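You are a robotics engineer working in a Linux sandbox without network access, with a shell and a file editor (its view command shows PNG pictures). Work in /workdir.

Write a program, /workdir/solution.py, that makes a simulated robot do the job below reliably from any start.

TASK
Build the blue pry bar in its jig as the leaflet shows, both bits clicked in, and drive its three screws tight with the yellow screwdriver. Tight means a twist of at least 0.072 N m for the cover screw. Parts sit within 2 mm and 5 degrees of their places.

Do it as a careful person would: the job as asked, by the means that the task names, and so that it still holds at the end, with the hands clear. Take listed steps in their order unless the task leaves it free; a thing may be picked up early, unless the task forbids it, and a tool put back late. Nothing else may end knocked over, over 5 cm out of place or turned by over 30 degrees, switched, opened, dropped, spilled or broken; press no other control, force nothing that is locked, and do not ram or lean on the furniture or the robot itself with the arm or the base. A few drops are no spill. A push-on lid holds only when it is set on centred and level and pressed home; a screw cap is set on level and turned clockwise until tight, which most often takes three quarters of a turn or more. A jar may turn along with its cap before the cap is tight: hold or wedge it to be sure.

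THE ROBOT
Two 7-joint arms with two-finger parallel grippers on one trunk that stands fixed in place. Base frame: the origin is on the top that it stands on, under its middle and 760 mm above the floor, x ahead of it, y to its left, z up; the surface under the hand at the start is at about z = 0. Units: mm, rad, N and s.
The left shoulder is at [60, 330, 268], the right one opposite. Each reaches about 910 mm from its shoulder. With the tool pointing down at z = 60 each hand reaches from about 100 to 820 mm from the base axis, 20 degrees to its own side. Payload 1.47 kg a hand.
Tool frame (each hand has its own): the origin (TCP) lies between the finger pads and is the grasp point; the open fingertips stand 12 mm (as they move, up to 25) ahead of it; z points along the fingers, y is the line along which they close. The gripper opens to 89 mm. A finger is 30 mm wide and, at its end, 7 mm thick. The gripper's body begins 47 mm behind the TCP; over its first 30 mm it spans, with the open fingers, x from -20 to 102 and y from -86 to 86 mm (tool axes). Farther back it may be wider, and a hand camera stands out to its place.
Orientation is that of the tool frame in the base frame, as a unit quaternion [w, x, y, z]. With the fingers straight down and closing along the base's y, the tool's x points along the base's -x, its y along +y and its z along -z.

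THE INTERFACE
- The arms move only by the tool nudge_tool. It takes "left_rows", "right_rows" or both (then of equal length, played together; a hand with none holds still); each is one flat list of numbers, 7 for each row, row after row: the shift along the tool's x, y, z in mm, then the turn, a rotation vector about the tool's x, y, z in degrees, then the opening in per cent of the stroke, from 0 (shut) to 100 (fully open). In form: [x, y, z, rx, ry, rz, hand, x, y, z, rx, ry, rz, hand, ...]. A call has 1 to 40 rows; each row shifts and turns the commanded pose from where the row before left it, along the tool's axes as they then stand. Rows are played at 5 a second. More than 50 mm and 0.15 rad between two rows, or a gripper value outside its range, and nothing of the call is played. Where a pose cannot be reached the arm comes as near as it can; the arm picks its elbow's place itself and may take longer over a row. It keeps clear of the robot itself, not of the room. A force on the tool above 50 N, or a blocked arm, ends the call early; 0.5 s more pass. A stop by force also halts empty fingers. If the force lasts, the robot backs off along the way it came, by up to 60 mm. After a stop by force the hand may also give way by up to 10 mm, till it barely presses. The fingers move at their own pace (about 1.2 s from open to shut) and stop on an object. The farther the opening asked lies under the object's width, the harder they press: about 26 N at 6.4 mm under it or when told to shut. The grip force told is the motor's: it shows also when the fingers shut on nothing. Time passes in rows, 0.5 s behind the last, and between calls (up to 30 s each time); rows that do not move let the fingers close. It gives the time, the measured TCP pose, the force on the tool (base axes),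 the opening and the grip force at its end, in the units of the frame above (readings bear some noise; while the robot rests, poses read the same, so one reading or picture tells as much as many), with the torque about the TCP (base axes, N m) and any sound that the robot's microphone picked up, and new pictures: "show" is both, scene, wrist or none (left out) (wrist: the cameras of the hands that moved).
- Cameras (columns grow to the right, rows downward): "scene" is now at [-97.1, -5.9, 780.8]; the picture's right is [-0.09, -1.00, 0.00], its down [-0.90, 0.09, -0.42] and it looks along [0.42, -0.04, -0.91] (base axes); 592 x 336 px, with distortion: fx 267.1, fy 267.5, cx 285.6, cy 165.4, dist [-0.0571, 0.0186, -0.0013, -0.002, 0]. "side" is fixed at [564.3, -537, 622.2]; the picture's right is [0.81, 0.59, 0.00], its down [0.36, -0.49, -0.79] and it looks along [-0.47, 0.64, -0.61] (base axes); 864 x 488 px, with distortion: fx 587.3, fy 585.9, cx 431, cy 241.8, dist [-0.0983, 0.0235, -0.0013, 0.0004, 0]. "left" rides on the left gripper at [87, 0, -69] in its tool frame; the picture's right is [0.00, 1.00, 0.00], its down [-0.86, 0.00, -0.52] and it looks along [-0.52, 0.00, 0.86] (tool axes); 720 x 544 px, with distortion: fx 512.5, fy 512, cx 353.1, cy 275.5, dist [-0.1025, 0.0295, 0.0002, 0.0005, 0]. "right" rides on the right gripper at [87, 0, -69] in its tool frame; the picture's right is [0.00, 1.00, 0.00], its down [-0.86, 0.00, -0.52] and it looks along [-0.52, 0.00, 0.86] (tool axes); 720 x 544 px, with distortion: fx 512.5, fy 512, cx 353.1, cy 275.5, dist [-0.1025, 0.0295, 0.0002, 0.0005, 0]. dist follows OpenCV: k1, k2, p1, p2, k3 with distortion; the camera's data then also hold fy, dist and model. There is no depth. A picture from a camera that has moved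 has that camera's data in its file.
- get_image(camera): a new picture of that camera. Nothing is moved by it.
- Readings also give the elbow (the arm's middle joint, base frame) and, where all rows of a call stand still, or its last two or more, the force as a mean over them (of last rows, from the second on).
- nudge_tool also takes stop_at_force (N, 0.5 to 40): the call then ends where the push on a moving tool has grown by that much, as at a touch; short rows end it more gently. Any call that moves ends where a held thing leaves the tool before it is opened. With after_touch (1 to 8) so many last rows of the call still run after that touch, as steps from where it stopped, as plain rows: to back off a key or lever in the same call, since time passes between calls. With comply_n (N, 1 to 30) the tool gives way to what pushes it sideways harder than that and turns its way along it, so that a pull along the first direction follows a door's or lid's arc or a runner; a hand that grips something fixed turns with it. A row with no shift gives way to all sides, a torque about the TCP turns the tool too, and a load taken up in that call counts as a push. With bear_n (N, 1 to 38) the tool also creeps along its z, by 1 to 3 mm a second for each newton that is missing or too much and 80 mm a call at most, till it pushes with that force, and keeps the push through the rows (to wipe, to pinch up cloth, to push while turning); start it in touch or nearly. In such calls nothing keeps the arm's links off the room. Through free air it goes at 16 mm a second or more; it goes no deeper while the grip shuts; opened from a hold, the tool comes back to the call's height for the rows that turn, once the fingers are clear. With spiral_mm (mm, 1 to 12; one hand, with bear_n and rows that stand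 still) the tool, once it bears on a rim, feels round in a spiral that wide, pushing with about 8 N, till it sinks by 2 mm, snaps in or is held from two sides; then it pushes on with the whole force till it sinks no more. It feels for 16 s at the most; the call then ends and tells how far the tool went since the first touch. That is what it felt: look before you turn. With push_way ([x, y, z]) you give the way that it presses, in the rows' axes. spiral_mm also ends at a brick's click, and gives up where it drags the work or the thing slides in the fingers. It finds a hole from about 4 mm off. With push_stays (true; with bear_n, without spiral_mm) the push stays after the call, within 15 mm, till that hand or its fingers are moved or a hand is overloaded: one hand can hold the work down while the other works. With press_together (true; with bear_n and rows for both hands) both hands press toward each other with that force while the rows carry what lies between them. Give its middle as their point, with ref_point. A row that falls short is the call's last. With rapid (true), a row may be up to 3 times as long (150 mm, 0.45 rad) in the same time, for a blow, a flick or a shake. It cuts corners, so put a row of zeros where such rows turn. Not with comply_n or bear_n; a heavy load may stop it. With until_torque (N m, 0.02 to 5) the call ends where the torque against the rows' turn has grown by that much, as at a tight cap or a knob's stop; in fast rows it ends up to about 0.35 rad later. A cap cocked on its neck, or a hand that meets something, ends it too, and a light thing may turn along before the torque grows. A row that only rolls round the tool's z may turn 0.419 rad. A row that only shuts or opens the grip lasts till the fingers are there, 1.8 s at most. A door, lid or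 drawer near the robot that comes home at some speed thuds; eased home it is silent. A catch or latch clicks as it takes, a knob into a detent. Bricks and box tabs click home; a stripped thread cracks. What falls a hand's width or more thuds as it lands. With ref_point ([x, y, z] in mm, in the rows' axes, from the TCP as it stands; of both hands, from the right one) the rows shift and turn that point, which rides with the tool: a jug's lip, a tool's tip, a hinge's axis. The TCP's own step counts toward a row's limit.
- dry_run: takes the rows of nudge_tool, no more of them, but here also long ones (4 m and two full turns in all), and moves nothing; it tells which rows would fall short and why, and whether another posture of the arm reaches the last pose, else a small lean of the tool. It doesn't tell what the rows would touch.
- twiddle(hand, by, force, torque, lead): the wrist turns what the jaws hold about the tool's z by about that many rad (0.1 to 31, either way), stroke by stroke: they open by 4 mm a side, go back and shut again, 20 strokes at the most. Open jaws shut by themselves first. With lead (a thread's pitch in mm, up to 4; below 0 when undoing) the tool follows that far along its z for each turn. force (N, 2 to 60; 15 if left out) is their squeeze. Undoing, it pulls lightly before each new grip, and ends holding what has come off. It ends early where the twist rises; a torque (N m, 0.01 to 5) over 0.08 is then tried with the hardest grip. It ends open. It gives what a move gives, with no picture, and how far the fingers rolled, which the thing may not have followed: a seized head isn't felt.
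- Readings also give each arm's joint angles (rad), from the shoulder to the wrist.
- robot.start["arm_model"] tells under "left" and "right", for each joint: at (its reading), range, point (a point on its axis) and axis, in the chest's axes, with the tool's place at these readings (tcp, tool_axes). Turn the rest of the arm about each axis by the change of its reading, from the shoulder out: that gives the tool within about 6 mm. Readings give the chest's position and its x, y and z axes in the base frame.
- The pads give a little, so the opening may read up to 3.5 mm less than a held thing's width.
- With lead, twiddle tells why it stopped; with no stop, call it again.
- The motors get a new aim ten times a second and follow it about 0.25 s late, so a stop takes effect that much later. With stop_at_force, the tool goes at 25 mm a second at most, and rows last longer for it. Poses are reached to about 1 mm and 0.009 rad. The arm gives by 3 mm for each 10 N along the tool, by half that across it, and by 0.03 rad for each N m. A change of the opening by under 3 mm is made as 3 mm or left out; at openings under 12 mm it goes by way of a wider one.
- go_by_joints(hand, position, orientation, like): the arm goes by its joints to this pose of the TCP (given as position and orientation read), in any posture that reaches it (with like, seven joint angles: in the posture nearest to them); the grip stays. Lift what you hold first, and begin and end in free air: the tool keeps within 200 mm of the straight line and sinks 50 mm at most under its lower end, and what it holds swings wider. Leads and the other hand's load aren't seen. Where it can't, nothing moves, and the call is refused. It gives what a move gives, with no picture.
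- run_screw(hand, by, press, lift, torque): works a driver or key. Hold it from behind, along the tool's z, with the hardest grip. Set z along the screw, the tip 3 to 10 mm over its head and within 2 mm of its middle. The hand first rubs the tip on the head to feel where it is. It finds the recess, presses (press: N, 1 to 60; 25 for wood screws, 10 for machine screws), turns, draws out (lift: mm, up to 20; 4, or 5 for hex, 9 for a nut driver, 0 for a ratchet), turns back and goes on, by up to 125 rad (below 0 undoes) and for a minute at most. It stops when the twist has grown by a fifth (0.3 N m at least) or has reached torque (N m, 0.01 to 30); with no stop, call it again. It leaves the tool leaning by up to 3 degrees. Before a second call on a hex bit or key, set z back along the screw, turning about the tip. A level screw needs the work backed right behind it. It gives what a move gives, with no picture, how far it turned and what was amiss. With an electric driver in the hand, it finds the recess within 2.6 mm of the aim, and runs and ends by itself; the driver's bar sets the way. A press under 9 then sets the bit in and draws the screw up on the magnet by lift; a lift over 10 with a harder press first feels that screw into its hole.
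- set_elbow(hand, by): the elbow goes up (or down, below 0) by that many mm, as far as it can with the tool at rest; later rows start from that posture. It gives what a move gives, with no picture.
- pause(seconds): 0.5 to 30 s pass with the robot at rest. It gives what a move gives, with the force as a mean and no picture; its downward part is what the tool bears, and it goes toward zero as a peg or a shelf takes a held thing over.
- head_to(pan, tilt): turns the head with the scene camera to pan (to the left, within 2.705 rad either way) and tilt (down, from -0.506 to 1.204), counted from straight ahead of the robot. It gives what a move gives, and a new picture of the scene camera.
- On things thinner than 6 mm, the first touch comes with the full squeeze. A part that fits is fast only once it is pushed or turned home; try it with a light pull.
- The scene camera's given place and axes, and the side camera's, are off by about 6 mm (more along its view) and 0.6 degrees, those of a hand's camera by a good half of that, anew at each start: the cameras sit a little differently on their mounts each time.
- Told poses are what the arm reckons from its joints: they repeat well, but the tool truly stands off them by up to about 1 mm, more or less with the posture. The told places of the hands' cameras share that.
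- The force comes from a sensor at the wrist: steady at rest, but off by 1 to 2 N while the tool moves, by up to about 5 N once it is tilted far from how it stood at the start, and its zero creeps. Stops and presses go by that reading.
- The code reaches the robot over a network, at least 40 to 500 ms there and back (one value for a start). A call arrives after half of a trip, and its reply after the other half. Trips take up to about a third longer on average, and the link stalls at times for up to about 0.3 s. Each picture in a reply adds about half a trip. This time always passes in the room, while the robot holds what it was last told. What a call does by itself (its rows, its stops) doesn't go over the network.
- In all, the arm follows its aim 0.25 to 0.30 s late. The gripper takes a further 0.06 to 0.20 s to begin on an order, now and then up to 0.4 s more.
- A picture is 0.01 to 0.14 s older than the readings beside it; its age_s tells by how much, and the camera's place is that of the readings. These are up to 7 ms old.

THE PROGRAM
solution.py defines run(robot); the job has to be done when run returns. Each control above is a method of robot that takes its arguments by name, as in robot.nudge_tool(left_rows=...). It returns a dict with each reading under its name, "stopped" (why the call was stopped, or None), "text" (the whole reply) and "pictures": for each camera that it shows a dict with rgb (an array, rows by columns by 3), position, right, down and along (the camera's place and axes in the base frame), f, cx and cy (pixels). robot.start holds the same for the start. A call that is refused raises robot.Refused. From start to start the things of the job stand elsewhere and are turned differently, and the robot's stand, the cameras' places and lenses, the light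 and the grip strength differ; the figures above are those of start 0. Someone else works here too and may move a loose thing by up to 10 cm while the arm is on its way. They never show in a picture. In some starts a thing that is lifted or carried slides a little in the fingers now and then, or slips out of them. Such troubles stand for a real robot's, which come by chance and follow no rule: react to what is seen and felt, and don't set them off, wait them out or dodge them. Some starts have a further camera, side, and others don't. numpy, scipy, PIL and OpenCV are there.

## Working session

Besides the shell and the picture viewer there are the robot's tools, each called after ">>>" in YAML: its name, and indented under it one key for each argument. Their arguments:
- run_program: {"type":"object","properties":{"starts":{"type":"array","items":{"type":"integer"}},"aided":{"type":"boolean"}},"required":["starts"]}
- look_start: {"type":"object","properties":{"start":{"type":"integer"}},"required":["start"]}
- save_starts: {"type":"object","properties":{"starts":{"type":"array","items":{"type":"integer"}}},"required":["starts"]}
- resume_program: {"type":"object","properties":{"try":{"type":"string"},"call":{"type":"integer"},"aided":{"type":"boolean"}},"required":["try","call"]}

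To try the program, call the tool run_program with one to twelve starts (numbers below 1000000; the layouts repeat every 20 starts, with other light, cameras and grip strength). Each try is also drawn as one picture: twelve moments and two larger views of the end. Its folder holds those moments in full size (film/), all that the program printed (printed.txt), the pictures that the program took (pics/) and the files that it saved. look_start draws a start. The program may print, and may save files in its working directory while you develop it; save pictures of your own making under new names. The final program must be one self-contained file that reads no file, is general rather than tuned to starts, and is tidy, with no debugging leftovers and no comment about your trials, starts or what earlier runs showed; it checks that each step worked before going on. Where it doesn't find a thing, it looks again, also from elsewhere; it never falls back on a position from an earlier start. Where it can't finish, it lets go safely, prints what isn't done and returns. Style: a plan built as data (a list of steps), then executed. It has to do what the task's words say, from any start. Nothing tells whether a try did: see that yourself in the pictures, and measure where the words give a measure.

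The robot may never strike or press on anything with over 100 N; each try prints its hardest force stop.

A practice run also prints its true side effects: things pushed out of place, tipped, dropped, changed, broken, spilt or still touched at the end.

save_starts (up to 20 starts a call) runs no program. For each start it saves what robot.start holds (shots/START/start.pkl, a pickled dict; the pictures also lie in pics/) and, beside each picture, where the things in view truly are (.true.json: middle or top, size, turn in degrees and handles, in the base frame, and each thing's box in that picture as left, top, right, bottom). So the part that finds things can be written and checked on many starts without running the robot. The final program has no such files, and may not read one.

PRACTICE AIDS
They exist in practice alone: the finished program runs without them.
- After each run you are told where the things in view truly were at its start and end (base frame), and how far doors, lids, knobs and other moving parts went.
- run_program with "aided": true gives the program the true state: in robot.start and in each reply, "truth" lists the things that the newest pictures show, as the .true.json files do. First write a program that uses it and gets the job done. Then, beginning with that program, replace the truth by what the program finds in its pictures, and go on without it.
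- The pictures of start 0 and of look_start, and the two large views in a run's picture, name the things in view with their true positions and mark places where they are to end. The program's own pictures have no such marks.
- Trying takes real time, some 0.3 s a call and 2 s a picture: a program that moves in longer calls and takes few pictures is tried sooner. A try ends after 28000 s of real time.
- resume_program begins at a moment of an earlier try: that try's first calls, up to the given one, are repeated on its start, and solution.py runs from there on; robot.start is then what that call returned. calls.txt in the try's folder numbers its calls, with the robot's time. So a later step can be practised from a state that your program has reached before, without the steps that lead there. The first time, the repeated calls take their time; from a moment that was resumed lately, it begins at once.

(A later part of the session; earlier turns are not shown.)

```bash
cd /workdir; cat dev/m_vision.py dev/m_find.py
```

```text
# ---------------------------------------------------------------- fitting shapes to pictures

def moved(T, x):
    """T shifted by x[:3] and turned by x[3:], both along its own axes."""
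    return T @ pose(x[:3], turn(x[3:6]))


def pick(image, uv):
    """The image's values at these pixel places."""
    grid = uv.reshape(-1, uv.shape[-2], 2).astype(np.float32)
    rows = [cv2.remap(image, g[..., 0], g[..., 1], cv2.INTER_LINEAR) for g in np.array_split(grid, 1 + len(grid) // 30000)]
    return np.concatenate(rows).reshape(uv.shape[:-1] + image.shape[2:])


class View:
    """One picture of a hand's camera, with the poses of the camera and of the tool."""

    def __init__(self, picture, tool, gap, mount, tint):
        self.rgb, self.tool, self.gap, self.tint = picture['rgb'], tool, gap, tint
        self.camera = tool @ mount
        self.focus = np.array([picture['f'], picture.get('fy', picture['f'])], float)
        self.centre = np.array([picture['cx'], picture['cy']], float)
        self.dist = np.array(picture.get('dist', np.zeros(5)), float)
        self.size = np.array(self.rgb.shape[1::-1])
        self.smooth = cv2.GaussianBlur(self.rgb.astype(np.float32), (0, 0), .7)
        self.blinds = [(fingers(gap), tool)]
        self.cache = {}

    def project(self, points, camera=None):
        q = carry(inv(self.camera if camera is None else camera), points)
        x, y = (np.clip(q[..., i] / np.maximum(q[..., 2], 1e-3), -1.5, 1.5) for i in (0, 1))
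        k1, k2, p1, p2, k3 = self.dist
        r = x * x + y * y
        g = 1 + r * (k1 + r * (k2 + r * k3))
        bent = np.stack([x * g + 2 * p1 * x * y + p2 * (r + 2 * x * x), y * g + p1 * (r + 2 * y * y) + 2 * p2 * x * y], -1)
        return bent * self.focus + self.centre

    def sees(self, points, others=(), slack=.35):
        """Which points lie in the picture with neither a finger nor one of the other (shape, pose) before them."""
        uv = self.project(points)
        seen = ((uv > 4) & (uv < self.size - 5)).all(-1)
        for shape, T in [*self.blinds, *others]:
            start, eye = carry(inv(T), points), carry(inv(T), self.camera[:3, 3])
            for planes in shape.solids:
                height = start @ planes[:, :3].T + planes[:, 3]
                rate = eye @ planes[:, :3].T + planes[:, 3] - height
                cross = -(height + slack) / np.where(abs(rate) < 1e-9, 1e-9, rate)
                enter = np.where(rate <= -1e-9, cross, 0).max(1).clip(0)
                leave = np.where(rate > -1e-9, cross, 1).min(1)
                seen &= leave <= enter
        return seen

    def edges(self, shape, T, others=()):
        """The points and tangents, in the shape's frame, of the edges that show when it stands at T."""
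        e = shape.edges
        sight = unit(carry(inv(T), self.camera[:3, 3]) - e[:, :3])
        a, b = (sight * e[:, 6:9]).sum(1) > 0, (sight * e[:, 9:12]).sum(1) > 0
        e = e[((a != b) | (a & b & (e[:, 12] > 0))) & (abs((sight * e[:, 3:6]).sum(1)) < .97)]
        if len(e):
            e = e[self.sees(carry(T, e[:, :3]), [(shape, T), *others])]
        return e[:, :3], e[:, 3:6]

    def normals(self, T, points, tangents):
        uv = self.project(carry(T, points))
        along = unit(self.project(carry(T, points + .1 * tangents)) - uv)
        return uv, np.c_[-along[:, 1], along[:, 0]]

    def seek(self, uv, normals, reach):
        """How far along each normal the picture's nearest strong edge lies, and how strong it is."""
        s = steps(reach + 1, .5)
        line = uv[:, None] + normals[:, None] * s[None, :, None]
        across = np.c_[normals[:, 1], -normals[:, 0]][:, None]
        profile = sum(pick(self.smooth, line + k * across) for k in (-1, 0, 1)) / 3
        slope = norm(profile[:, 2:] - profile[:, :-2]) / np.sqrt(profile[:, 1:-1].mean(2) + 20) * 11
        peak = (slope[:, 1:-1] >= slope[:, :-2]) & (slope[:, 1:-1] > slope[:, 2:])
        worth = peak * np.sqrt(slope[:, 1:-1]) * np.exp(-.6 * (s[2:-2] / reach) ** 2)
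        i, n = worth.argmax(1) + 1, np.arange(len(uv))
        a, b, c = slope[n, i - 1], slope[n, i], slope[n, i + 1]
        return s[i + 1] + (.25 * (a - c) / np.minimum(a - 2 * b + c, -1e-6)).clip(-.5, .5), b * peak.any(1)

    def edge_maps(self, spread):
        """For eight ways that an edge may face, how clearly there is one within so many pixels (0 to 1)."""
        if spread not in self.cache:
            self.cache[spread] = edge_maps(self.smooth, spread)
        return self.cache[spread]

    def colour_map(self, colour):
        if colour not in self.cache:
            self.cache.update(colours(self.smooth, self.tint))
            self.cache.setdefault('new', self.cache['grey'])
        return self.cache[colour]

    def open_pixels(self):
        """Where no finger is in the way."""
        if 'open' not in self.cache:
            mask = np.pad(np.ones(self.size[::-1] - 8, np.uint8), 4)
            for shape, T in self.blinds:
                for side in (-1, 1):
                    corners = shape.corners[shape.corners[:, 1] * side > 0]
                    corners = np.c_[corners[:, :2], corners[:, 2].clip(-45)]
                    cv2.fillConvexPoly(mask, cv2.convexHull(self.project(carry(T, corners)).astype(np.int32)), 0)
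            self.cache['open'] = mask
        return self.cache['open']

    def search(self, shape, T, offsets, spread, others=()):
        """Of the poses that these offsets make of T, the one whose edges match best, and its score."""
        points, tangents = self.edges(shape, T, others)
        if len(points) < 8:
            return T, 0.
        keep = np.unique(np.linspace(0, len(points) - 1, 160).astype(int))
        points, tangents = points[keep], tangents[keep]
        way = facing(self.normals(T, points, tangents)[1])
        offsets = np.array(offsets, float)
        shifted = np.einsum('kij,nj->kni', turn(offsets[:, 3:]), points) + offsets[:, None, :3]
        uv = np.rint(self.project(carry(T, shifted))).astype(int).clip(0, self.size - 1)
        score = self.edge_maps(spread)[way, uv[..., 1], uv[..., 0]].mean(1)
        return moved(T, offsets[score.argmax()]), float(score.max())


def facing(normals):
    return np.rint(np.arctan2(normals[:, 1], normals[:, 0]) / np.pi * 8).astype(int) % 8


def edge_maps(image, spread):
    gx, gy = (cv2.Sobel(image, cv2.CV_32F, *d, scale=1 / 8) for d in ((1, 0), (0, 1)))
    gain = 121 / (image.mean(2) + 20)
    xx, xy, yy = ((a * b).sum(2) * gain for a, b in ((gx, gx), (gx, gy), (gy, gy)))
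    strength = np.sqrt(xx + yy) + 1e-6
    crest = (strength / cv2.dilate(strength, np.ones((3, 3), np.uint8))) ** 2
    level = strength ** 2 / (strength ** 2 + 9 ** 2) * crest
    maps = []
    for a in np.arange(8) * np.pi / 8:
        agree = ((xx - yy) * np.cos(2 * a) + 2 * xy * np.sin(2 * a)) / strength ** 2
        m = (level * agree.clip(0) ** 2).astype(np.float32)
        if spread:
            disc = cv2.getStructuringElement(cv2.MORPH_ELLIPSE, (2 * spread + 1,) * 2)
            m = cv2.GaussianBlur(cv2.dilate(m, disc), (0, 0), .5 * spread)
        maps.append(m)
    return np.array(maps)


def offsets(*ranges):
    """All combinations of (reach, step) along x, y, z and about x, y, z; None stands for no change."""
    axes = [steps(*r) if r else [0.] for r in ranges]
    return np.stack(np.meshgrid(*axes, indexing='ij'), -1).reshape(-1, 6)


def solve(residuals, x, sigma, width, rounds=4):
    """Robust Gauss-Newton with a prior of zero mean and these standard deviations on x."""
    for _ in range(rounds):
        r = residuals(x)
        J = np.array([(residuals(x + 1e-3 * d) - r) / 1e-3 for d in np.eye(len(x))]).T
        w = 1 / (1 + (r / width) ** 2) ** 2 / (3 * width) ** 2
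        H = J.T @ (J * w[:, None]) + np.diag(sigma ** -2.)
        x = x - np.linalg.solve(H, J.T @ (w * r) + x / sigma ** 2)
    return x


def matches(view, shape, T, reach, others=()):
    """Edge points of the shape at T with the places and normals of the picture's edges next to them."""
    points, tangents = view.edges(shape, T, others)
    if not len(points):
        return points, np.zeros((0, 2)), np.zeros((0, 2)), np.zeros(0)
    uv, normals = view.normals(T, points, tangents)
    away, strength = view.seek(uv, normals, reach)
    found = strength > 7
    return points[found], (uv + normals * away[:, None])[found], normals[found], np.where(found, away, np.inf)


def refine(views, shape, T, sigma, others=(), reaches=(4, 3, 2, 2), start=None):
    """The pose near T that fits the pictures best, and the share of its edges that the last one shows there."""
    x = np.zeros(6)
    if start is not None:
        D = inv(T) @ start
        x = np.r_[D[:3, 3], turn_of(D[:3, :3])]
    for reach in reaches:
        found = [(view, *matches(view, shape, moved(T, x), reach, others)[:3]) for view in views]
        if len(found[-1][1]) < 8:
            return T, 0.

        def residuals(x):
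            at = moved(T, x)
            return np.concatenate([((view.project(carry(at, points)) - uv) * normals).sum(1)
                                   for view, points, uv, normals in found])
        x = solve(residuals, x, np.array(sigma, float), max(.7, reach / 2.5))
    away = matches(views[-1], shape, moved(T, x), 2, others)[3]
    return moved(T, x), float((abs(away) < 1).sum() / (len(away) + 5))


def calibrate(views):
    """The camera's true pose on its hand, from the outline of the open fingers, and how well that was seen."""
    view = copy.copy(views[0])
    view.smooth, view.cache, view.blinds = np.max([v.smooth for v in views], 0), {}, []
    outline = fingers(view.gap)
    outline.solids = []
    T = view.search(outline, view.tool, offsets(*[(12, 1.2)] * 3, None, None, None), 4)[0]
    T, share = refine([view], outline, T, (5, 5, 5, .2, .2, .2), reaches=(6, 4, 3, 2, 2))
    return inv(T) @ view.camera, share


# ---------------------------------------------------------------- finding things

def ramp(v, low, high):
    return ((v - low) / (high - low)).clip(0, 1)


def hues(rgb, tint):
    """Red over green, yellow over blue, and how much yellower than halfway from wood to brass the pixels are."""
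    r, g, b = np.moveaxis(np.log(rgb + 4), -1, 0)
    rosy, warm = r - g - tint[0], (r + g) / 2 - b - tint[1]
    return rosy, warm, .36 * np.tanh(warm / .92) - rosy


def tint_of(views):
    """The camera's colour cast, from pictures of the dark bench with the wooden board on it."""
    rgb = np.vstack([v.smooth[:340:3, ::3].reshape(-1, 3) for v in views])
    tint = np.median(hues(rgb, (.1, .2))[:2], 1)
    rosy, warm, brassy = hues(rgb, tint)
    wood = (warm > .4) & (abs(brassy + .05) < .13) & (rgb.max(1) > 100)
    if wood.sum() > 300:
        tint[0] -= np.median(brassy[wood]) + .05
    return tint


def colours(rgb, tint):
    """For each colour's name, how well these pixels show it (0 to 1)."""
    rosy, warm, brassy = hues(rgb, tint)
    lit = ramp(rgb.max(-1), 30, 55)
    return {'blue': lit * ramp(-warm, .15, .35) * ramp(-rosy, .08, .22),
            'red': lit * ramp(rosy - .5 * warm, .1, .25) * ramp(rosy, .1, .25),
            'green': lit * ramp(-rosy, .06, .16) * ramp(warm, -.2, -.05),
            'yellow': lit * ramp(warm, .35, .6) * ramp(brassy, .03, .08) * ramp(rosy, -.17, -.07),
            'gold': lit * ramp(warm, .15, .35) * ramp(brassy, -.035, .015) * ramp(rosy, -.15, -.05),
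            'wood': lit * ramp(warm, .25, .45) * ramp(-brassy, -.04, 0) * ramp(brassy, -.25, -.17),
            'grey': ramp(rgb.max(-1), 50, 85) * ramp(-abs(warm), -.45, -.25) * ramp(-abs(rosy), -.25, -.15)}


def agreement(shares, names):
    """One score from the shares of each group of spots that show their colour."""
    weights = np.array([.4 if name.startswith('not') else 1. for name in names])
    return np.exp(np.tensordot(weights / weights.sum(), np.log(.1 + .9 * np.array(shares)), 1))


def colour_score(view, shape, T, others=()):
    shares = []
    for name, spots in shape.spots:
        points = carry(T, spots)
        has = colours(pick(view.smooth, view.project(points)[None])[0], view.tint)[name.split()[-1]]
        shares.append(np.where(view.sees(points, others), 1 - has if name.startswith('not') else has, .5).mean())
    return float(agreement(shares, [name for name, _ in shape.spots]))


def plan_view(view, area, z, grain):
    """The picture as seen from straight above on the level z: places, pixels, and which of them are in view."""
    x0, x1, y0, y1 = area
    places = np.stack(np.broadcast_arrays(np.arange(x0, x1, grain)[:, None], np.arange(y0, y1, grain), z), -1)
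    coarse = places[::4, ::4]
    seen = view.sees(coarse.reshape(-1, 3)).reshape(coarse.shape[:2]).repeat(4, 0).repeat(4, 1)
    return places, pick(view.smooth, view.project(places)), seen[:places.shape[0], :places.shape[1]]


def distinct(ranked, count, gap, twist=25):
    """The first so many of these (score, pose) that are not near a better one."""
    kept = []
    for score, T in ranked:
        if all(norm((T - K)[:2, 3]) > gap or angle(T[:3, 0], K[:3, 0]) > twist for _, K in kept):
            kept.append((score, T))
            if len(kept) == count:
                break
    return kept


def by_colour(view, shape, area, level, count):
    """Level poses at which the shape's colours and outline match the picture best."""
    names, spots = zip(*shape.spots)
    reach = norm(np.vstack(spots)[:, :2]).max()
    grain, anchor = (1. if reach > 40 else .5), spots[0][len(spots[0]) // 2]
    places, rgb, seen = plan_view(view, area, level + anchor[2], grain)
    maps, rim = colours(rgb, view.tint), int(2.2 * reach / grain) + 20
    stride = 3 if names[0] == 'blue' else 2
    seeds = np.argwhere((maps[names[0]] * seen)[::stride, ::stride] > .4) * stride
    maps = {name: np.pad(np.where(seen, maps[name.split()[-1]], .5), rim, constant_values=.5) for name in set(names)}
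    yaws = np.arange(0, 360, np.degrees(2.5 * grain / reach))

    def cells(seeds, points, yaw):
        return tuple((seeds[:, None] + rim + np.rint(((points - anchor) @ rot('z', yaw).T)[:, :2] / grain).astype(int)).T)
    scores = np.zeros((len(yaws), len(seeds)))
    for i, yaw in enumerate(yaws):
        shares = [maps[name][cells(seeds, points, yaw)].mean(0) for name, points in shape.spots]
        scores[i] = agreement([1 - has if name.startswith('not') else has for name, has in zip(names, shares)], names)
    outline = shape.edges[(abs(shape.edges[:, 2] - anchor[2]) < 3) & (abs(shape.edges[:, 5]) < .3)]
    outline = outline[::1 + len(outline) // 80]
    edges = np.pad(np.where(seen, edge_maps(rgb, 2), .3), ((0, 0), (rim, rim), (rim, rim)), constant_values=.3)
    scores *= scores > .45
    for i, yaw in enumerate(yaws):
        likely = scores[i].nonzero()[0]
        ways = facing((outline[:, 3:6] @ rot('z', yaw).T)[:, :2] * (1, -1))
        scores[i, likely] *= .3 + edges[(ways[:, None], *cells(seeds[likely], outline[:, :3], yaw))].mean(0)
    best = zip(*np.unravel_index(np.argsort(-scores, None)[:1500], scores.shape))
    return distinct(((scores[i, j], flat(*places[tuple(seeds[j])], yaws[i]) @ pose(-anchor)) for i, j in best if scores[i, j]), count, 6)


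def settle(view, shape, T, others=(), slack=4., depth=8.):
    """Fits the shape to the picture from a rough pose; gives a score and the pose."""
    centre = shape.corners.mean(0)
    reach = norm(shape.corners - centre).max()
    sight = view.camera[:3, 3] - carry(T, centre)
    pixel = norm(sight) / view.focus[0]
    spread = int(np.clip(round(slack / pixel / 3), 1, 4))
    step = 1.3 * spread * pixel
    swing = np.degrees(step / reach)
    grid = offsets((slack, step), (slack, step), None, None, None, (min(3 * swing, 12), swing))
    stride = step * norm(sight) / reach
    tries = [view.search(shape, pose(unit(sight) * d) @ T, grid, spread, others)
             for d in (steps(depth, stride) if depth > stride / 2 else [0])]
    start = max(tries, key=lambda t: t[1])[0]
    T, share = refine([view], shape, start, (5, 5, 3, 1.5, 1.5, 5), others, (spread + 2, 3, 2, 2))
    return share * colour_score(view, shape, T, others), T


def adjusted(views, shape, T):
    """The level pose near T that these close pictures show, or T if they show too little of the shape."""
    start = views[-1].search(shape, T, offsets((4, .7), (4, .7), None, None, None, None), 2)[0]
    near, share = refine(views, shape, T, (2, 2, .5, .05, .05, .5), start=start)
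    return near if share > .35 else T


def find_shape(view, shape, area, levels, others=()):
    """Poses that the shape may have in the picture, as (score, pose), the best first."""
    rough = [T for z in levels for _, T in by_colour(view, shape, area, z, 5)]
    return distinct(sorted((settle(view, shape, T, others) for T in rough), key=lambda t: -t[0]), 4, 6)


def find_heads(view, area, levels):
    """Bright, grey discs of the size of a screw's head, as (score, pose) with the head at each of these levels."""
    eye, z = view.camera[:3, 3], np.median(levels)
    grain = max(.3, .6 * (eye[2] - z) / view.focus[0])
    places, rgb, seen = plan_view(view, area, z, grain)
    light = np.log(rgb[..., 2] + 15)
    grey = colours(rgb, view.tint)['grey'].astype(np.float32)
    inner, outer = (cv2.blur(light, (int(width / grain) | 1,) * 2) for width in (6, 13))
    seeds = np.argwhere(seen & (inner > outer + .02))
    if not len(seeds):
        return []

    def ring(image, radius):
        a = np.arange(16) * np.pi / 8
        return pick(image, seeds[:, None, ::-1] + radius / grain * np.c_[np.cos(a), np.sin(a)]).T
    rim, ground = np.maximum(ring(light, 3.1), ring(light, 3.7)), np.minimum(ring(light, 4.7), ring(light, 5.3))
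    step = (rim - ground).mean(0)
    even = ramp(step / (rim.std(0) + .02), 1, 7) * ramp(step / (rim.std(0) + ground.std(0) + .03), .5, 3.5)
    recess = ramp(rim.mean(0) - np.sort(ring(light, 1.9), 0)[:5].mean(0), -.12, .1)
    score = np.zeros_like(light)
    score[tuple(seeds.T)] = np.sqrt(even) * recess * ring(grey, 3.2).mean(0)
    peaks = np.argwhere((score == cv2.dilate(score, np.ones((11, 11), np.uint8))) & (score > .15))
    peaks = peaks[np.argsort(-score[tuple(peaks.T)])[:14]]
    return [(float(score[i, j]), pose(eye + (places[i, j] - eye) * (level - eye[2]) / (z - eye[2]) - 16 * UP))
            for i, j in peaks for level in levels]


def find_board(views, area):
    """The wooden board's score and pose, from where its colour ends."""
    plans = [plan_view(view, area, 8, 3.) for view in views]
    wood = np.max([colours(rgb, view.tint)['wood'] * seen for view, (_, rgb, seen) in zip(views, plans)], 0)
    grid, yaws = offsets((165, 3), (165, 3), None, None, None, None)[:, :3], range(0, 180, 3)
    outside = [(abs(grid @ rot('z', yaw))[:, :2] - (115, 85)).max(1).reshape(111, 111) for yaw in yaws]
    scores = np.array([cv2.filter2D(wood, -1, np.float32((d < 0) * (d > -15)) - .5 * ((d > 0) & (d < 15))) for d in outside])
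    k, i, j = np.unravel_index(scores.argmax(), scores.shape)
    T = flat(*plans[0][0][i, j, :2], 0, yaws[k])
    view = min(views, key=lambda view: norm(view.project(T[:3, 3]) - view.centre))
    return max((settle(view, SHAPES['board'], T @ flat(0, 0, 0, a), slack=6, depth=0) for a in (0, 180)), key=lambda f: f[0])


def bare_bench(views, area):
    """A function that gives how far a point lies from any broad patch that is brighter than the bench in all pictures."""
    plans = [plan_view(view, area, 8, 2.) for view in views]
    light = np.min([np.where(seen, rgb.max(2), 255) for _, rgb, seen in plans], 0)
    taken = cv2.morphologyEx(np.uint8(light > 1.8 * np.percentile(light, 30)), cv2.MORPH_OPEN, np.ones((5, 5), np.uint8))
    distance = 2 * cv2.distanceTransform(1 - taken, cv2.DIST_L2, 3)
    return lambda p: distance[tuple(np.clip((p[:2] - area[::2]) // 2, 0, np.array(taken.shape) - 1).astype(int))]


def find_leaflet(views):
    """The x at which the bright leaflet rises behind the work."""
    plans = [plan_view(view, (270, 460, -190, 30), 0, 2.) for view in views]
    light = np.min([np.where(seen, rgb.mean(2), 255) for _, rgb, seen in plans], 0)
    level = np.log(np.percentile(light, 10, axis=1) + 10)
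    rise = level[4:] - level[:-4]
    return float(plans[0][0][3 + np.argmax(rise > .65 * rise.max()), 0, 0])


def band_shift(view, colour, T):
    """How far along its axis a bit lies from T, by its coloured band; and how plainly that shows."""
    xs = steps(14, .1)
    points = carry(T, [[(x - 3.05, y, 3.2) for x in xs] for y in steps(1.4, .7)])
    r, g, b = np.log(pick(view.smooth, view.project(points)).mean(0) + 6).T
    hue = r - g if colour == 'red' else g - (r + b) / 2
    plain = np.convolve(hue, np.r_[[-1 / 50] * 25, [1 / 53] * 53, [-1 / 50] * 25], 'valid')
    return float(xs[51 + plain.argmax()]), float(plain.max())


def colour_middle(view, colour, T, reach, ys):
    """Where along the x of T the middle of a patch of this colour lies."""
    xs = steps(reach, .1)
    points = carry(T, [[(x, y, 0) for x in xs] for y in ys])
    has = colours(pick(view.smooth, view.project(points)), view.tint)[colour].sum(0)
    return float(has @ xs / (has.sum() + 1e-6))
```

```bash
cd /workdir; cat dev/m_fallen.py dev/m_motion.py dev/m_grasp.py
```

```text
# ---------------------------------------------------------------- finding a thing that lies anyhow

def loose(kind, middle, thickness=0):
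    """The thing's shape with the edges of its underside; middle is a frame in it whose x runs along it."""
    s = copy.deepcopy(SHAPES[kind])
    s.middle = pose(middle, rot('y', -90) if kind == 'screw' else None)
    s.length, s.width = np.ptp(carry(inv(s.middle), s.corners), axis=0)[:2]
    s.round = not thickness
    e = s.edges[(s.edges[:, 2] <= thickness) | (kind == 'clip')] * (1, 1, 1, 1, 1, 1, 1, 1, -1, 1, 1, -1, 1)
    e[:, 2] -= thickness if kind == 'clip' else e[:, 2]
    if s.round:
        s.spots = [(colour, np.unique(spots * abs(s.middle[:3, 0]), axis=0)) for colour, spots in s.spots]
    else:
        s.edges = np.vstack([s.edges, e[(kind != 'core') | (abs(e[:, 0] - 25) > 30) | (abs(e[:, 1]) > 10)]])
    if kind == 'core':
        s.spots = s.spots[::-1]
    if kind == 'screw':
        s.spots = [(colour, np.outer((2, 5, 8, 12, 14.5), UP)) for colour in ('new', 'grey')]
    s.points = s.edges[np.random.default_rng(0).permutation(len(s.edges))[:700], :3]
    return s


LOOSE = {'back plate': loose('back plate', (0, 0, 2), 4), 'core': loose('core', (8, 0, 3), 6),
         'cover plate': loose('cover plate', (0, 0, 1.5), 3), 'clip': loose('clip', (8, 0, 3), 1.2),
         'red bit': loose('red bit', (-2, 0, 0)), 'green bit': loose('green bit', (-2, 0, 0)),
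         'screw': loose('screw', (0, 0, 9)), 'screwdriver': loose('screwdriver', (60, 0, 0))}


class Ground:
    """The height of some (shape, pose) over each square mm of the bench."""

    CORNER = np.array([0, -700])

    def __init__(self, things):
        self.heights = np.zeros((600, 1300), np.float32)
        for shape, T in things:
            (x0, y0), (x1, y1) = self.cells(np.percentile(carry(T, shape.corners), (0, 100), axis=0)).T
            patch = self.heights[x0:x1 + 1, y0:y1 + 1]
            xy = np.moveaxis(np.mgrid[x0:x1 + 1, y0:y1 + 1], 0, -1) + self.CORNER
            for planes in shape.solids:
                planes = planes @ inv(T)
                rise = np.where(abs(planes[:, 2]) < 1e-6, 1e-6, planes[:, 2])
                z = -(xy @ planes[:, :2].T + planes[:, 3]) / rise
                top = z[..., rise > 0].min(-1)
                np.maximum(patch, top * (top > z[..., rise < 0].max(-1)), out=patch)
        self.lowest, self.highest = (f(self.heights, np.ones((7, 7), np.uint8)) for f in (cv2.erode, cv2.dilate))

    def cells(self, points):
        return np.moveaxis(np.rint(points[..., :2] - self.CORNER).astype(int).clip(0, (599, 1299)), -1, 0)

    def clearance(self, points, heights=None):
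        """How far the lowest of these points stands over the ground."""
        return (points[..., 2] - (self.heights if heights is None else heights)[tuple(self.cells(points))]).min(-1)

    def bears(self, shape, R, p):
        """How well the shape rests on the ground in these poses, neither sunk into it nor afloat."""
        points = shape.points[:50] @ R.transpose(0, 2, 1) + p[:, None]
        off = self.clearance(points, self.highest).clip(0) - self.clearance(points, self.lowest).clip(None, 0)
        return .4 + .6 * np.exp(-(off / 4) ** 2)


def changes(view, earlier):
    """How plainly each pixel differs from an earlier picture that was taken from the same place (0 to 1)."""
    ground = carry(view.camera, offsets((.5, .1), (.4, .1), None, None, None, None)[:, :3] + UP) - view.camera[:3, 3]
    ground = view.camera[:3, 3] + ground * (10 - view.camera[2, 3]) / ground[:, 2:]
    warp = cv2.findHomography(earlier.project(ground), view.project(ground))[0]
    then = cv2.warpPerspective(earlier.smooth, warp, view.rgb.shape[1::-1], borderMode=cv2.BORDER_REPLICATE)
    now, then = (np.sqrt(cv2.GaussianBlur(image, (0, 0), .8) + 10) for image in (view.smooth, then))
    then *= np.median(now / then, (0, 1))
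    beyond = np.maximum(now - cv2.dilate(then, None), cv2.erode(then, None) - now).clip(0)
    return cv2.dilate(ramp(norm(beyond), .5, 1.5), None)


def at_pixels(image, view, points):
    uv = np.rint(view.project(points)).astype(int).clip(0, view.size - 1)
    return image[uv[..., 1], uv[..., 0]]


def voted(views, score, centres):
    """For each of these points, the mean of score(view, indices) over the pictures that show it."""
    total, count = np.zeros((2, len(centres)))
    for view in views:
        seen = at_pixels(view.open_pixels(), view, centres).nonzero()[0]
        if len(seen):
            total[seen] += np.sqrt(score(view, seen).clip(0))
            count[seen] += 1
    return (total / (count + .25)) ** 2


def colour_votes(views, shape, R, p):
    def score(view, k):
        shares = []
        for name, spots in shape.spots:
            points = spots[::1 + len(spots) // 9] @ R[k].transpose(0, 2, 1) + p[k, None]
            has = at_pixels(view.colour_map(name.split()[-1]), view, points).mean(1)
            if name in ('red', 'green') and not shape.round:
                has[R[k, 2, 2] < 0] = .6
            shares.append(1 - has if name.startswith('not') else has)
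        return np.sqrt(shares[0] * agreement(shares, [name for name, _ in shape.spots]))
    return voted(views, score, p + R @ shape.middle[:3, 3])


def edge_votes(views, shape, R, p, blur):
    edges = shape.edges[np.random.default_rng(0).permutation(len(shape.edges))[:400]]
    middles = p + R @ shape.middle[:3, 3]

    def score(view, k):
        eye = np.einsum('kji,kj->ki', R[k], view.camera[:3, 3] - p[k])
        a, b = (eye @ n.T >= (edges[:, :3] * n).sum(1) for n in (edges[:, 6:9], edges[:, 9:12]))
        i, j = ((a != b) | (a & b & (edges[:, 12] > 0))).nonzero()
        points, tangents = np.einsum('nij,nkj->kni', R[k[i]], edges[j, :6].reshape(-1, 2, 3))
        uv = view.project(p[k[i]] + points)
        way = facing((view.project(p[k[i]] + points + .1 * tangents) - uv)[:, ::-1] * (-1, 1))
        u, v = np.rint(uv).astype(int).clip(0, view.size - 1).T
        pixel = np.median(norm(view.camera[:3, 3] - middles[k])) / view.focus[0]
        maps = view.edge_maps(int(np.clip(round(blur / pixel), 1, 6)))
        value = maps[way, v, u] - .5 * maps[(way + 4) % 8, v, u]
        return np.bincount(i, value, len(k)) / (np.bincount(i, minlength=len(k)) + 3)
    return voted(views, score, middles)


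def evolve(views, shape, R, p, ground):
    """Scores these poses, varies the best of each kind and scores again, ever more finely; gives (score, pose)."""
    rng, (along, middle) = np.random.default_rng(0), shape.middle[:3, [0, 3]].T
    swing = 115 / np.where(abs(along) > .5, shape.width, shape.length)
    for blur in np.sqrt(shape.length / 16) * np.array([1.3, 1.1, .9, .7, .6, .5, .4, .3]):
        order = np.argsort(-edge_votes(views, shape, R, p, blur) * colour_votes(views, shape, R, p) * ground.bears(shape, R, p))
        kinds = np.c_[3 * (p + R @ middle) / shape.length, 1.5 * R @ along, R[:, 2, 2] * (not shape.round)]
        counts, best = {}, []
        for k in order[:6000]:
            key = tuple(np.rint(kinds[k]))
            counts[key] = counts.get(key, 0) + 1
            if counts[key] <= 8 and len(best) < 250:
                best.append((counts[key], k))
        leaders = [pose(p[k], R[k]) for count, k in best if count == 1]
        R, p = (a[[k for _, k in best]].repeat(16, 0) for a in (R, p))
        noise = rng.normal(0, blur, (len(p), 6)) * (rng.random((len(p), 6)) < .6)
        noise[::16] = 0
        varied = R @ turn(noise[:, 3:] * swing)
        R, p = varied, p + 1.3 * noise[:, :3] + (R - varied) @ middle
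    found = [fitted(views, shape, T, np.r_[2, 2, 2, swing], ground) for T in leaders[:16]]
    return sorted(found, key=lambda f: -f[0])


def fitted(views, shape, T, sigma, ground):
    """The pose near T that fits those of the pictures that show it, with its score."""
    views = [view for view in views if view.sees(carry(T, shape.middle[None, :3, 3]))[0]]
    T = refine(views, shape, T, sigma, reaches=(3, 2, 2))[0] if views else T

    def share(view, _):
        away = matches(view, shape, T, 2)[3]
        return np.array([(abs(away) < 1.2).sum() / (len(away) + 5)])
    R, p = T[None, :3, :3], T[None, :3, 3]
    score = voted(views, share, p + R @ shape.middle[:3, 3]) * colour_votes(views, shape, R, p) * ground.bears(shape, R, p)
    return float(score[0]), T


def rummage(views, shape, area, ground, count=150000):
    """Poses of any tilt that the thing may have in these pictures, as (score, pose), the best first."""
    rng, (colour, spots) = np.random.default_rng(0), shape.spots[0]
    cells = np.stack(np.meshgrid(np.arange(*area[:2], 2.), np.arange(*area[2:], 2.), np.arange(2, 56, 3.)), -1).reshape(-1, 3)
    cells = cells[abs(ground.clearance(cells[:, None], ground.lowest) - 18) < 22]
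    likely = voted(views, lambda view, k: at_pixels(view.colour_map(colour), view, cells[k]), cells) ** 5 + 1e-12
    angles = rng.uniform(0, 360, count), rng.normal(0, 1200 / shape.length, count), rng.uniform(0, 360, count)
    R = Rotation.from_euler('xyz', np.transpose(angles), degrees=True).as_matrix() @ shape.middle[:3, :3].T
    p = cells[rng.choice(len(cells), count, p=likely / likely.sum())] + rng.uniform(-1, 1, (count, 3))
    p -= np.einsum('kij,kj->ki', R, spots[rng.integers(len(spots), size=count)])
    best = np.argsort(-colour_votes(views, shape, R, p) * ground.bears(shape, R, p))[:count // 5]
    return evolve(views, shape, R[best], p[best], ground)


# ---------------------------------------------------------------- moving a hand

class Trouble(Exception):
    """A step did not work."""


FLIP = np.diag([1., -1., -1.])
SHOULDERS = {'left': np.array([60., 330., 268.]), 'right': np.array([60., -330., 268.])}
MOUNT = pose((87, 0, -69), rot('y', -31.17) @ rot('z', 90))
STROKE = 88.9
HAND_CORNERS = [(x, side * y, z) for x, y, z in ((-15, 25, 25), (15, 25, 25), (-20, 86, -47), (20, 86, -47), (102, 25, -47))
                for side in (-1, 1)]
LANDING = np.diag([.35] * 3 + [.13] * 3) ** 2


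def pointing_down(yaw, lean=0.):
    """Tool axes with the camera toward yaw; lean swings the fingers toward that side."""
    return rot('z', yaw) @ rot('y', -lean) @ FLIP


def heading(R):
    """The yaw of pointing_down that is nearest to these tool axes."""
    _, _, z, w = Rotation.from_matrix(R @ FLIP).as_quat()
    return wrap(np.degrees(2 * np.arctan2(z, w)))


class Hand:
    """One arm. Rows count from the commanded pose, which is not told, so it is kept here as aim.

    load names the thing in its fingers, held is that thing's pose in the tool frame, source the pose it lay at.
    """

    def __init__(self, robot, name):
        self.robot, self.name, self.shoulder = robot, name, SHOULDERS[name]
        self.side = 1 if name == 'left' else -1
        self.mount, self.tint, self.opening = MOUNT, None, STROKE
        self.load = self.held = self.source = None
        self.parked, self.leaflet = False, np.inf
        self.read(robot.start)
        self.reset()

    def read(self, reply):
        w, x, y, z = reply[self.name + '_orientation']
        self.at = pose(reply[self.name + '_position'], Rotation.from_quat([x, y, z, w]).as_matrix())
        self.gap = reply[self.name + '_finger_gap']
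        self.force = np.array(reply[self.name + '_wrist_force'])
        self.joints = np.array(reply[self.name + '_joint angles'])
        self.reply = reply

    def radius(self, p):
        return float(norm((p - self.shoulder)[:2]))

    def station(self, way, radius, z):
        """The pose, fingers down, at this bearing toward the hand's own side and this radius from its shoulder."""
        return flat(*self.shoulder[:2], z, way * self.side) @ pose((radius, 0, 0), FLIP)

    def twist(self, T):
        """How far the camera's side is turned from pointing away from the shoulder."""
        return wrap(heading(T[:3, :3]) - bearing(T[:3, 3] - self.shoulder))

    def room(self, *poses):
        """About how many mm the arm has to spare at the worst of these poses."""
        spare = []
        for T in poses:
            tcp, body, wrist, camera = carry(T, [(0, 0, 0), (0, 0, -130), (0, 0, -247), (102, 0, -69)])
            x, _, z = carry(T, HAND_CORNERS).T
            other = (body - self.shoulder * (1, -1, 1))[:2]
            spare += [self.radius(body) - np.interp(tcp[2], (45, 105, 210), (194, 178, 154)),
                      self.radius(wrist) - np.interp(wrist[2], (190, 290, 457), (215, 185, 150)),
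                      norm(other) - np.interp(abs(other[1]), (15, 70), (169, 144)) - np.interp(tcp[2], (105, 210), (0, 28)),
                      (self.leaflet + .72 * z - x).min(),
                      min(norm((camera - self.shoulder * (1, y, 1))[:2]) for y in (-1, 1)) - 110,
                      norm(camera[:2]) - 100, norm(body[:2]) - 125, 715 - self.radius(wrist), 2 * (168 - abs(self.twist(T))),
                      640 - np.hypot(self.radius(wrist) - 76, wrist[2] - self.shoulder[2])]
        return float(min(spare))

    def posture(self, T):
        """Joint angles near those that reach T with the elbow up."""
        out = T[:3, 3] - 247 * T[:3, 2] - self.shoulder
        r, z = norm(out[:2]) - 76, out[2]
        d = np.clip(np.hypot(r, z), 150, 640)
        lift = np.pi / 2 - np.arctan2(z, r) - np.arccos((297.7 ** 2 + d * d - 351.2 ** 2) / (2 * 297.7 * d)) - .177
        bend = np.arccos((d * d - 297.7 ** 2 - 351.2 ** 2) / (2 * 297.7 * 351.2)) + .4
        roll = np.radians(np.clip(self.twist(T), -170, 170))
        return [float(a) for a in (-self.side * np.radians(bearing(out)), lift, 0, bend, 0, np.pi - lift - bend, self.side * roll)]

    def path(self, A, B, step=45., swing=8.):
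        """Poses on the straight way from A to B, turning the way round that the wrist allows."""
        ends = [bearing(T[:3, 3] - self.shoulder) + self.twist(T) for T in (A, B)]
        if abs(ends[1] - ends[0]) > 345:
            ends[1] = ends[0] + wrap(ends[1] - ends[0])
        first, last = (rot('z', -h) @ T[:3, :3] for h, T in zip(ends, (A, B)))
        tilt, shift = turn_of(last @ first.T), B[:3, 3] - A[:3, 3]
        n = int(np.ceil(max(1, norm(shift) / step, (abs(ends[1] - ends[0]) + norm(tilt)) / swing)))
        return [pose(A[:3, 3] + shift * t, rot('z', ends[0] + (ends[1] - ends[0]) * t) @ turn(tilt * t) @ first)
                for t in np.arange(1, n + 1) / n]

    def rows(self, start, poses):
        rows = []
        for T in poses:
            D = inv(start) @ T
            rows += [*D[:3, 3], *turn_of(D[:3, :3]), 100 * self.opening / STROKE]
            start = T
        return {self.name + '_rows': [float(v) for v in rows]}

    def play(self, poses, free=True, **options):
        """Plays up to 40 poses and says whether the last was reached; free means that nothing is touched."""
        start, goal = self.aim, poses[-1]
        self.read(self.robot.nudge_tool(**self.rows(start, poses), **options))
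        stopped = self.reply['stopped'] or 'out of reach' in self.reply['text']
        if stopped:
            way = unit(goal[:3, 3] - start[:3, 3])
            goal = pose(way * ((self.at - goal)[:3, 3] @ way)) @ goal
            self.doubt[:3, :3] += 2 * np.outer(way, way)
        self.follow(goal, free and not stopped)
        if 'now the measured' in self.reply['text']:
            self.reset()
        return not stopped

    def follow(self, goal, weigh):
        """Takes goal as the new aim; a Kalman filter mends it from where the tool came to rest."""
        shift = (goal - self.aim)[:3, 3]
        F = np.eye(6)
        F[:3, 3:] = np.radians(np.cross(np.eye(3), shift)).T
        self.aim, self.doubt = goal, F @ self.doubt @ F.T + LANDING / 300
        miss = np.r_[(self.at - goal)[:3, 3], turn_of(self.at[:3, :3] @ goal[:3, :3].T)]
        if norm(miss[:3]) > 3 or norm(miss[3:]) > 1.5:
            self.reset()
        elif weigh and norm(shift) > 1:
            gain = self.doubt @ np.linalg.inv(self.doubt + LANDING)
            self.doubt = self.doubt - gain @ self.doubt
            mend = gain @ miss
            self.aim = pose(goal[:3, 3] + mend[:3], turn(mend[3:]) @ goal[:3, :3])

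    def reset(self):
        self.aim, self.doubt = self.at, 2 * LANDING

    def go(self, *goals, step=45., swing=8., **options):
        """Goes through these poses in straight lines."""
        poses = []
        for goal in goals:
            poses += self.path(poses[-1] if poses else self.aim, goal, step, swing)
        poses.append(poses[-1])
        while poses:
            part, poses = poses[:40], poses[40:]
            if not self.play(part, **({} if poses else options)):
                raise Trouble(f'the {self.name} hand stopped short: {self.reply["stopped"] or "out of reach"}')

    def feel(self, goal, force, step=1.2):
        """Goes slowly toward goal until it touches something; gives how many mm short it came to rest."""
        shift = goal[:3, 3] - self.aim[:3, 3]
        self.play(self.path(self.aim, goal, max(step, norm(shift) / 38)) + [goal], False, stop_at_force=force)
        return float((goal - self.at)[:3, 3] @ unit(shift))

    def land(self, goal, point, within):
        """Rises a little and comes down again, till this point of the tool is so near its place at goal."""
        for _ in range(8):
            miss = (carry(goal, point) - carry(self.at, point)) * (1, 1, 0)
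            if norm(miss) < within:
                return
            aim = pose(.7 * miss) @ self.aim
            self.go(raised(aim, 2), aim)

    def swing_to(self, T):
        """Goes to T by the joints, elbow up; for high, free air only."""
        x, y, z, w = Rotation.from_matrix(T[:3, :3]).as_quat()
        self.read(self.robot.go_by_joints(hand=self.name, position=[float(v) for v in T[:3, 3]],
                                          orientation=[float(v) for v in (w, x, y, z)], like=self.posture(T)))
        self.reset()

    def unwind(self):
        """Rolls the wrist half way back from wherever a turn has left it."""
        roll = self.side * np.degrees(self.joints[6]) / 2
        self.play([self.aim @ pose(R=rot('z', roll * t)) for t in (.2, .4, .6, .8, 1, 1)])

    def grip(self, opening):
        self.opening = opening
        self.play([self.aim] * 2, False)

    def let_go(self, margin):
        self.grip(min(self.gap + margin, STROKE))
        self.load = None

    def view(self):
        return View(self.reply['pictures'][self.name], self.at, self.gap, self.mount, self.tint)

    def look(self, *goals):
        self.go(*goals or [self.aim], show='wrist')
        return self.view()


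# ---------------------------------------------------------------- gripping a thing that lies anyhow

Grip = namedtuple('Grip', 'thing tool width margin bite usual')
FINGER_RIM = np.array([(x, 0, 0) for x in steps(15, 1.5)] + [(x, 0, z) for x in (-15, 15) for z in np.arange(-30, 0, 1.5)])


def squared(shape, T, y):
    """The pose of a round thing, turned about its axis till its y is nearest to this direction."""
    axis, y = shape.middle[:3, 0], y @ T[:3, :3]
    return T @ pose(R=turn(shape.round * axis * bearing((y[1], np.cross((0, 1, 0), y) @ axis))))


@lru_cache
def hand_points(width, margin):
    """Points that the hand takes up as it shuts on this width, from so much wider; the origin is at the fingertips."""
    xs, ys = np.linspace(-1, 1, 13) * (14 + margin / 3), width / 2 + np.linspace(1.5, 7 + margin / 1.5, 5)
    return np.array([(x, side * (y + 3 * (z < -15)), z) for x in xs for y in ys for side in (-1, 1) for z in (0, -6, -16, -32)]
                    + [(x, y, -66) for x in range(-20, 105, 10) for y in range(-85, 86, 10)])


def between_pads(points):
    """Of points in the fingertips' frame: how deep the pads take them, and their least and greatest y."""
    x, y, z = points[(abs(points[:, 0]) < 15) & (points[:, 2] < 0)].T
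    if not len(x):
        return -np.inf, 0, 0
    deep = np.minimum(14.5 - abs(x), -1.5 - z)
    return min(deep[abs(y - side) < .25].max() for side in (y.min(), y.max())), y.min(), y.max()


def fingertip_poses(shape, T, part):
    """Where the fingertips might go, as (the thing's pose, theirs, whether the part is usually held so)."""
    M = T @ shape.middle
    yaws = bearing(M[:3, 0]) + np.arange(0, 360, 90 if abs(M[2, 0]) < .8 else 30)
    step = max(1, shape.length / 25)
    for yaw in yaws:
        S = squared(shape, T, pointing_down(yaw + 180)[:, 1])
        for lean in (-15, 0, 20, 40):
            for x in steps(15 + shape.length / 3, step):
                F = pose(M[:3, 3], pointing_down(yaw, lean)) @ pose((x, 0, 0))
                points = carry(inv(F) @ T, shape.points)
                zs = points[abs(points[:, 0]) < 15, 2]
                for z in {min(zs.min() + 7, zs.max() + 2), zs.max() + 2} if len(zs) else ():
                    yield S, F @ pose((0, 0, z)), False
        if part and S[2, 2] > .75 and (part.kind == 'screw' or yaw == yaws[0]):
            for x in np.arange(*part.span, step):
                for flip in (0, 180):
                    yield S, S @ pose((x, 0, part.hold[1]), pointing_down(flip)), True


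def grips(shape, T, part, ground):
    """Each way to grip the thing at T with the hand clear of the ground."""
    for S, F, usual in fingertip_poses(shape, T, part):
        bite, low, high = between_pads(carry(inv(F) @ T, shape.points))
        if bite < .3 or high - low > 62:
            continue
        F = F @ pose((0, (low + high) / 2, 0))
        for margin in (12, 6):
            back = np.arange(0, 5 + shape.width / 2, .5)
            blocked = ground.clearance(carry(F, hand_points(round(high - low), margin)) - back[:, None, None] * F[:3, 2]) < 0
            back = back[blocked].max(initial=-.5) + .5
            bite, first, last = between_pads(carry(inv(F) @ T, shape.points) + back * UP)
            if bite > .3 and last - first > high - low - 5:
                yield Grip(S, F @ pose((0, 0, -max(0, back - 1) - finger_reach(last - first))), last - first, margin, bite, usual)


def second_grasp(part, held, width):
    """The usual grasp, moved clear of the fingers that have the part on its side or upside down; else None."""
    screw = part.kind == 'screw'
    if 'bit' in part.kind or angle(held[:3, 2], -UP) < (65 if screw else 100):
        return None
    x, _, z = carry(inv(held), FINGER_RIM + finger_reach(width) * UP).T
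    xs, depth = np.arange(*part.span), part.hold[1] - 1.5 * screw
    clear = np.hypot((abs(x - xs[:, None]) - 15).clip(0), (depth - z).clip(0)).min(1) > (1.3 if screw else 4)
    if clear.any():
        return pose((min(xs[clear], key=lambda x: abs(x - part.hold[0])), 0, depth + finger_reach(part.width)), FLIP)
```

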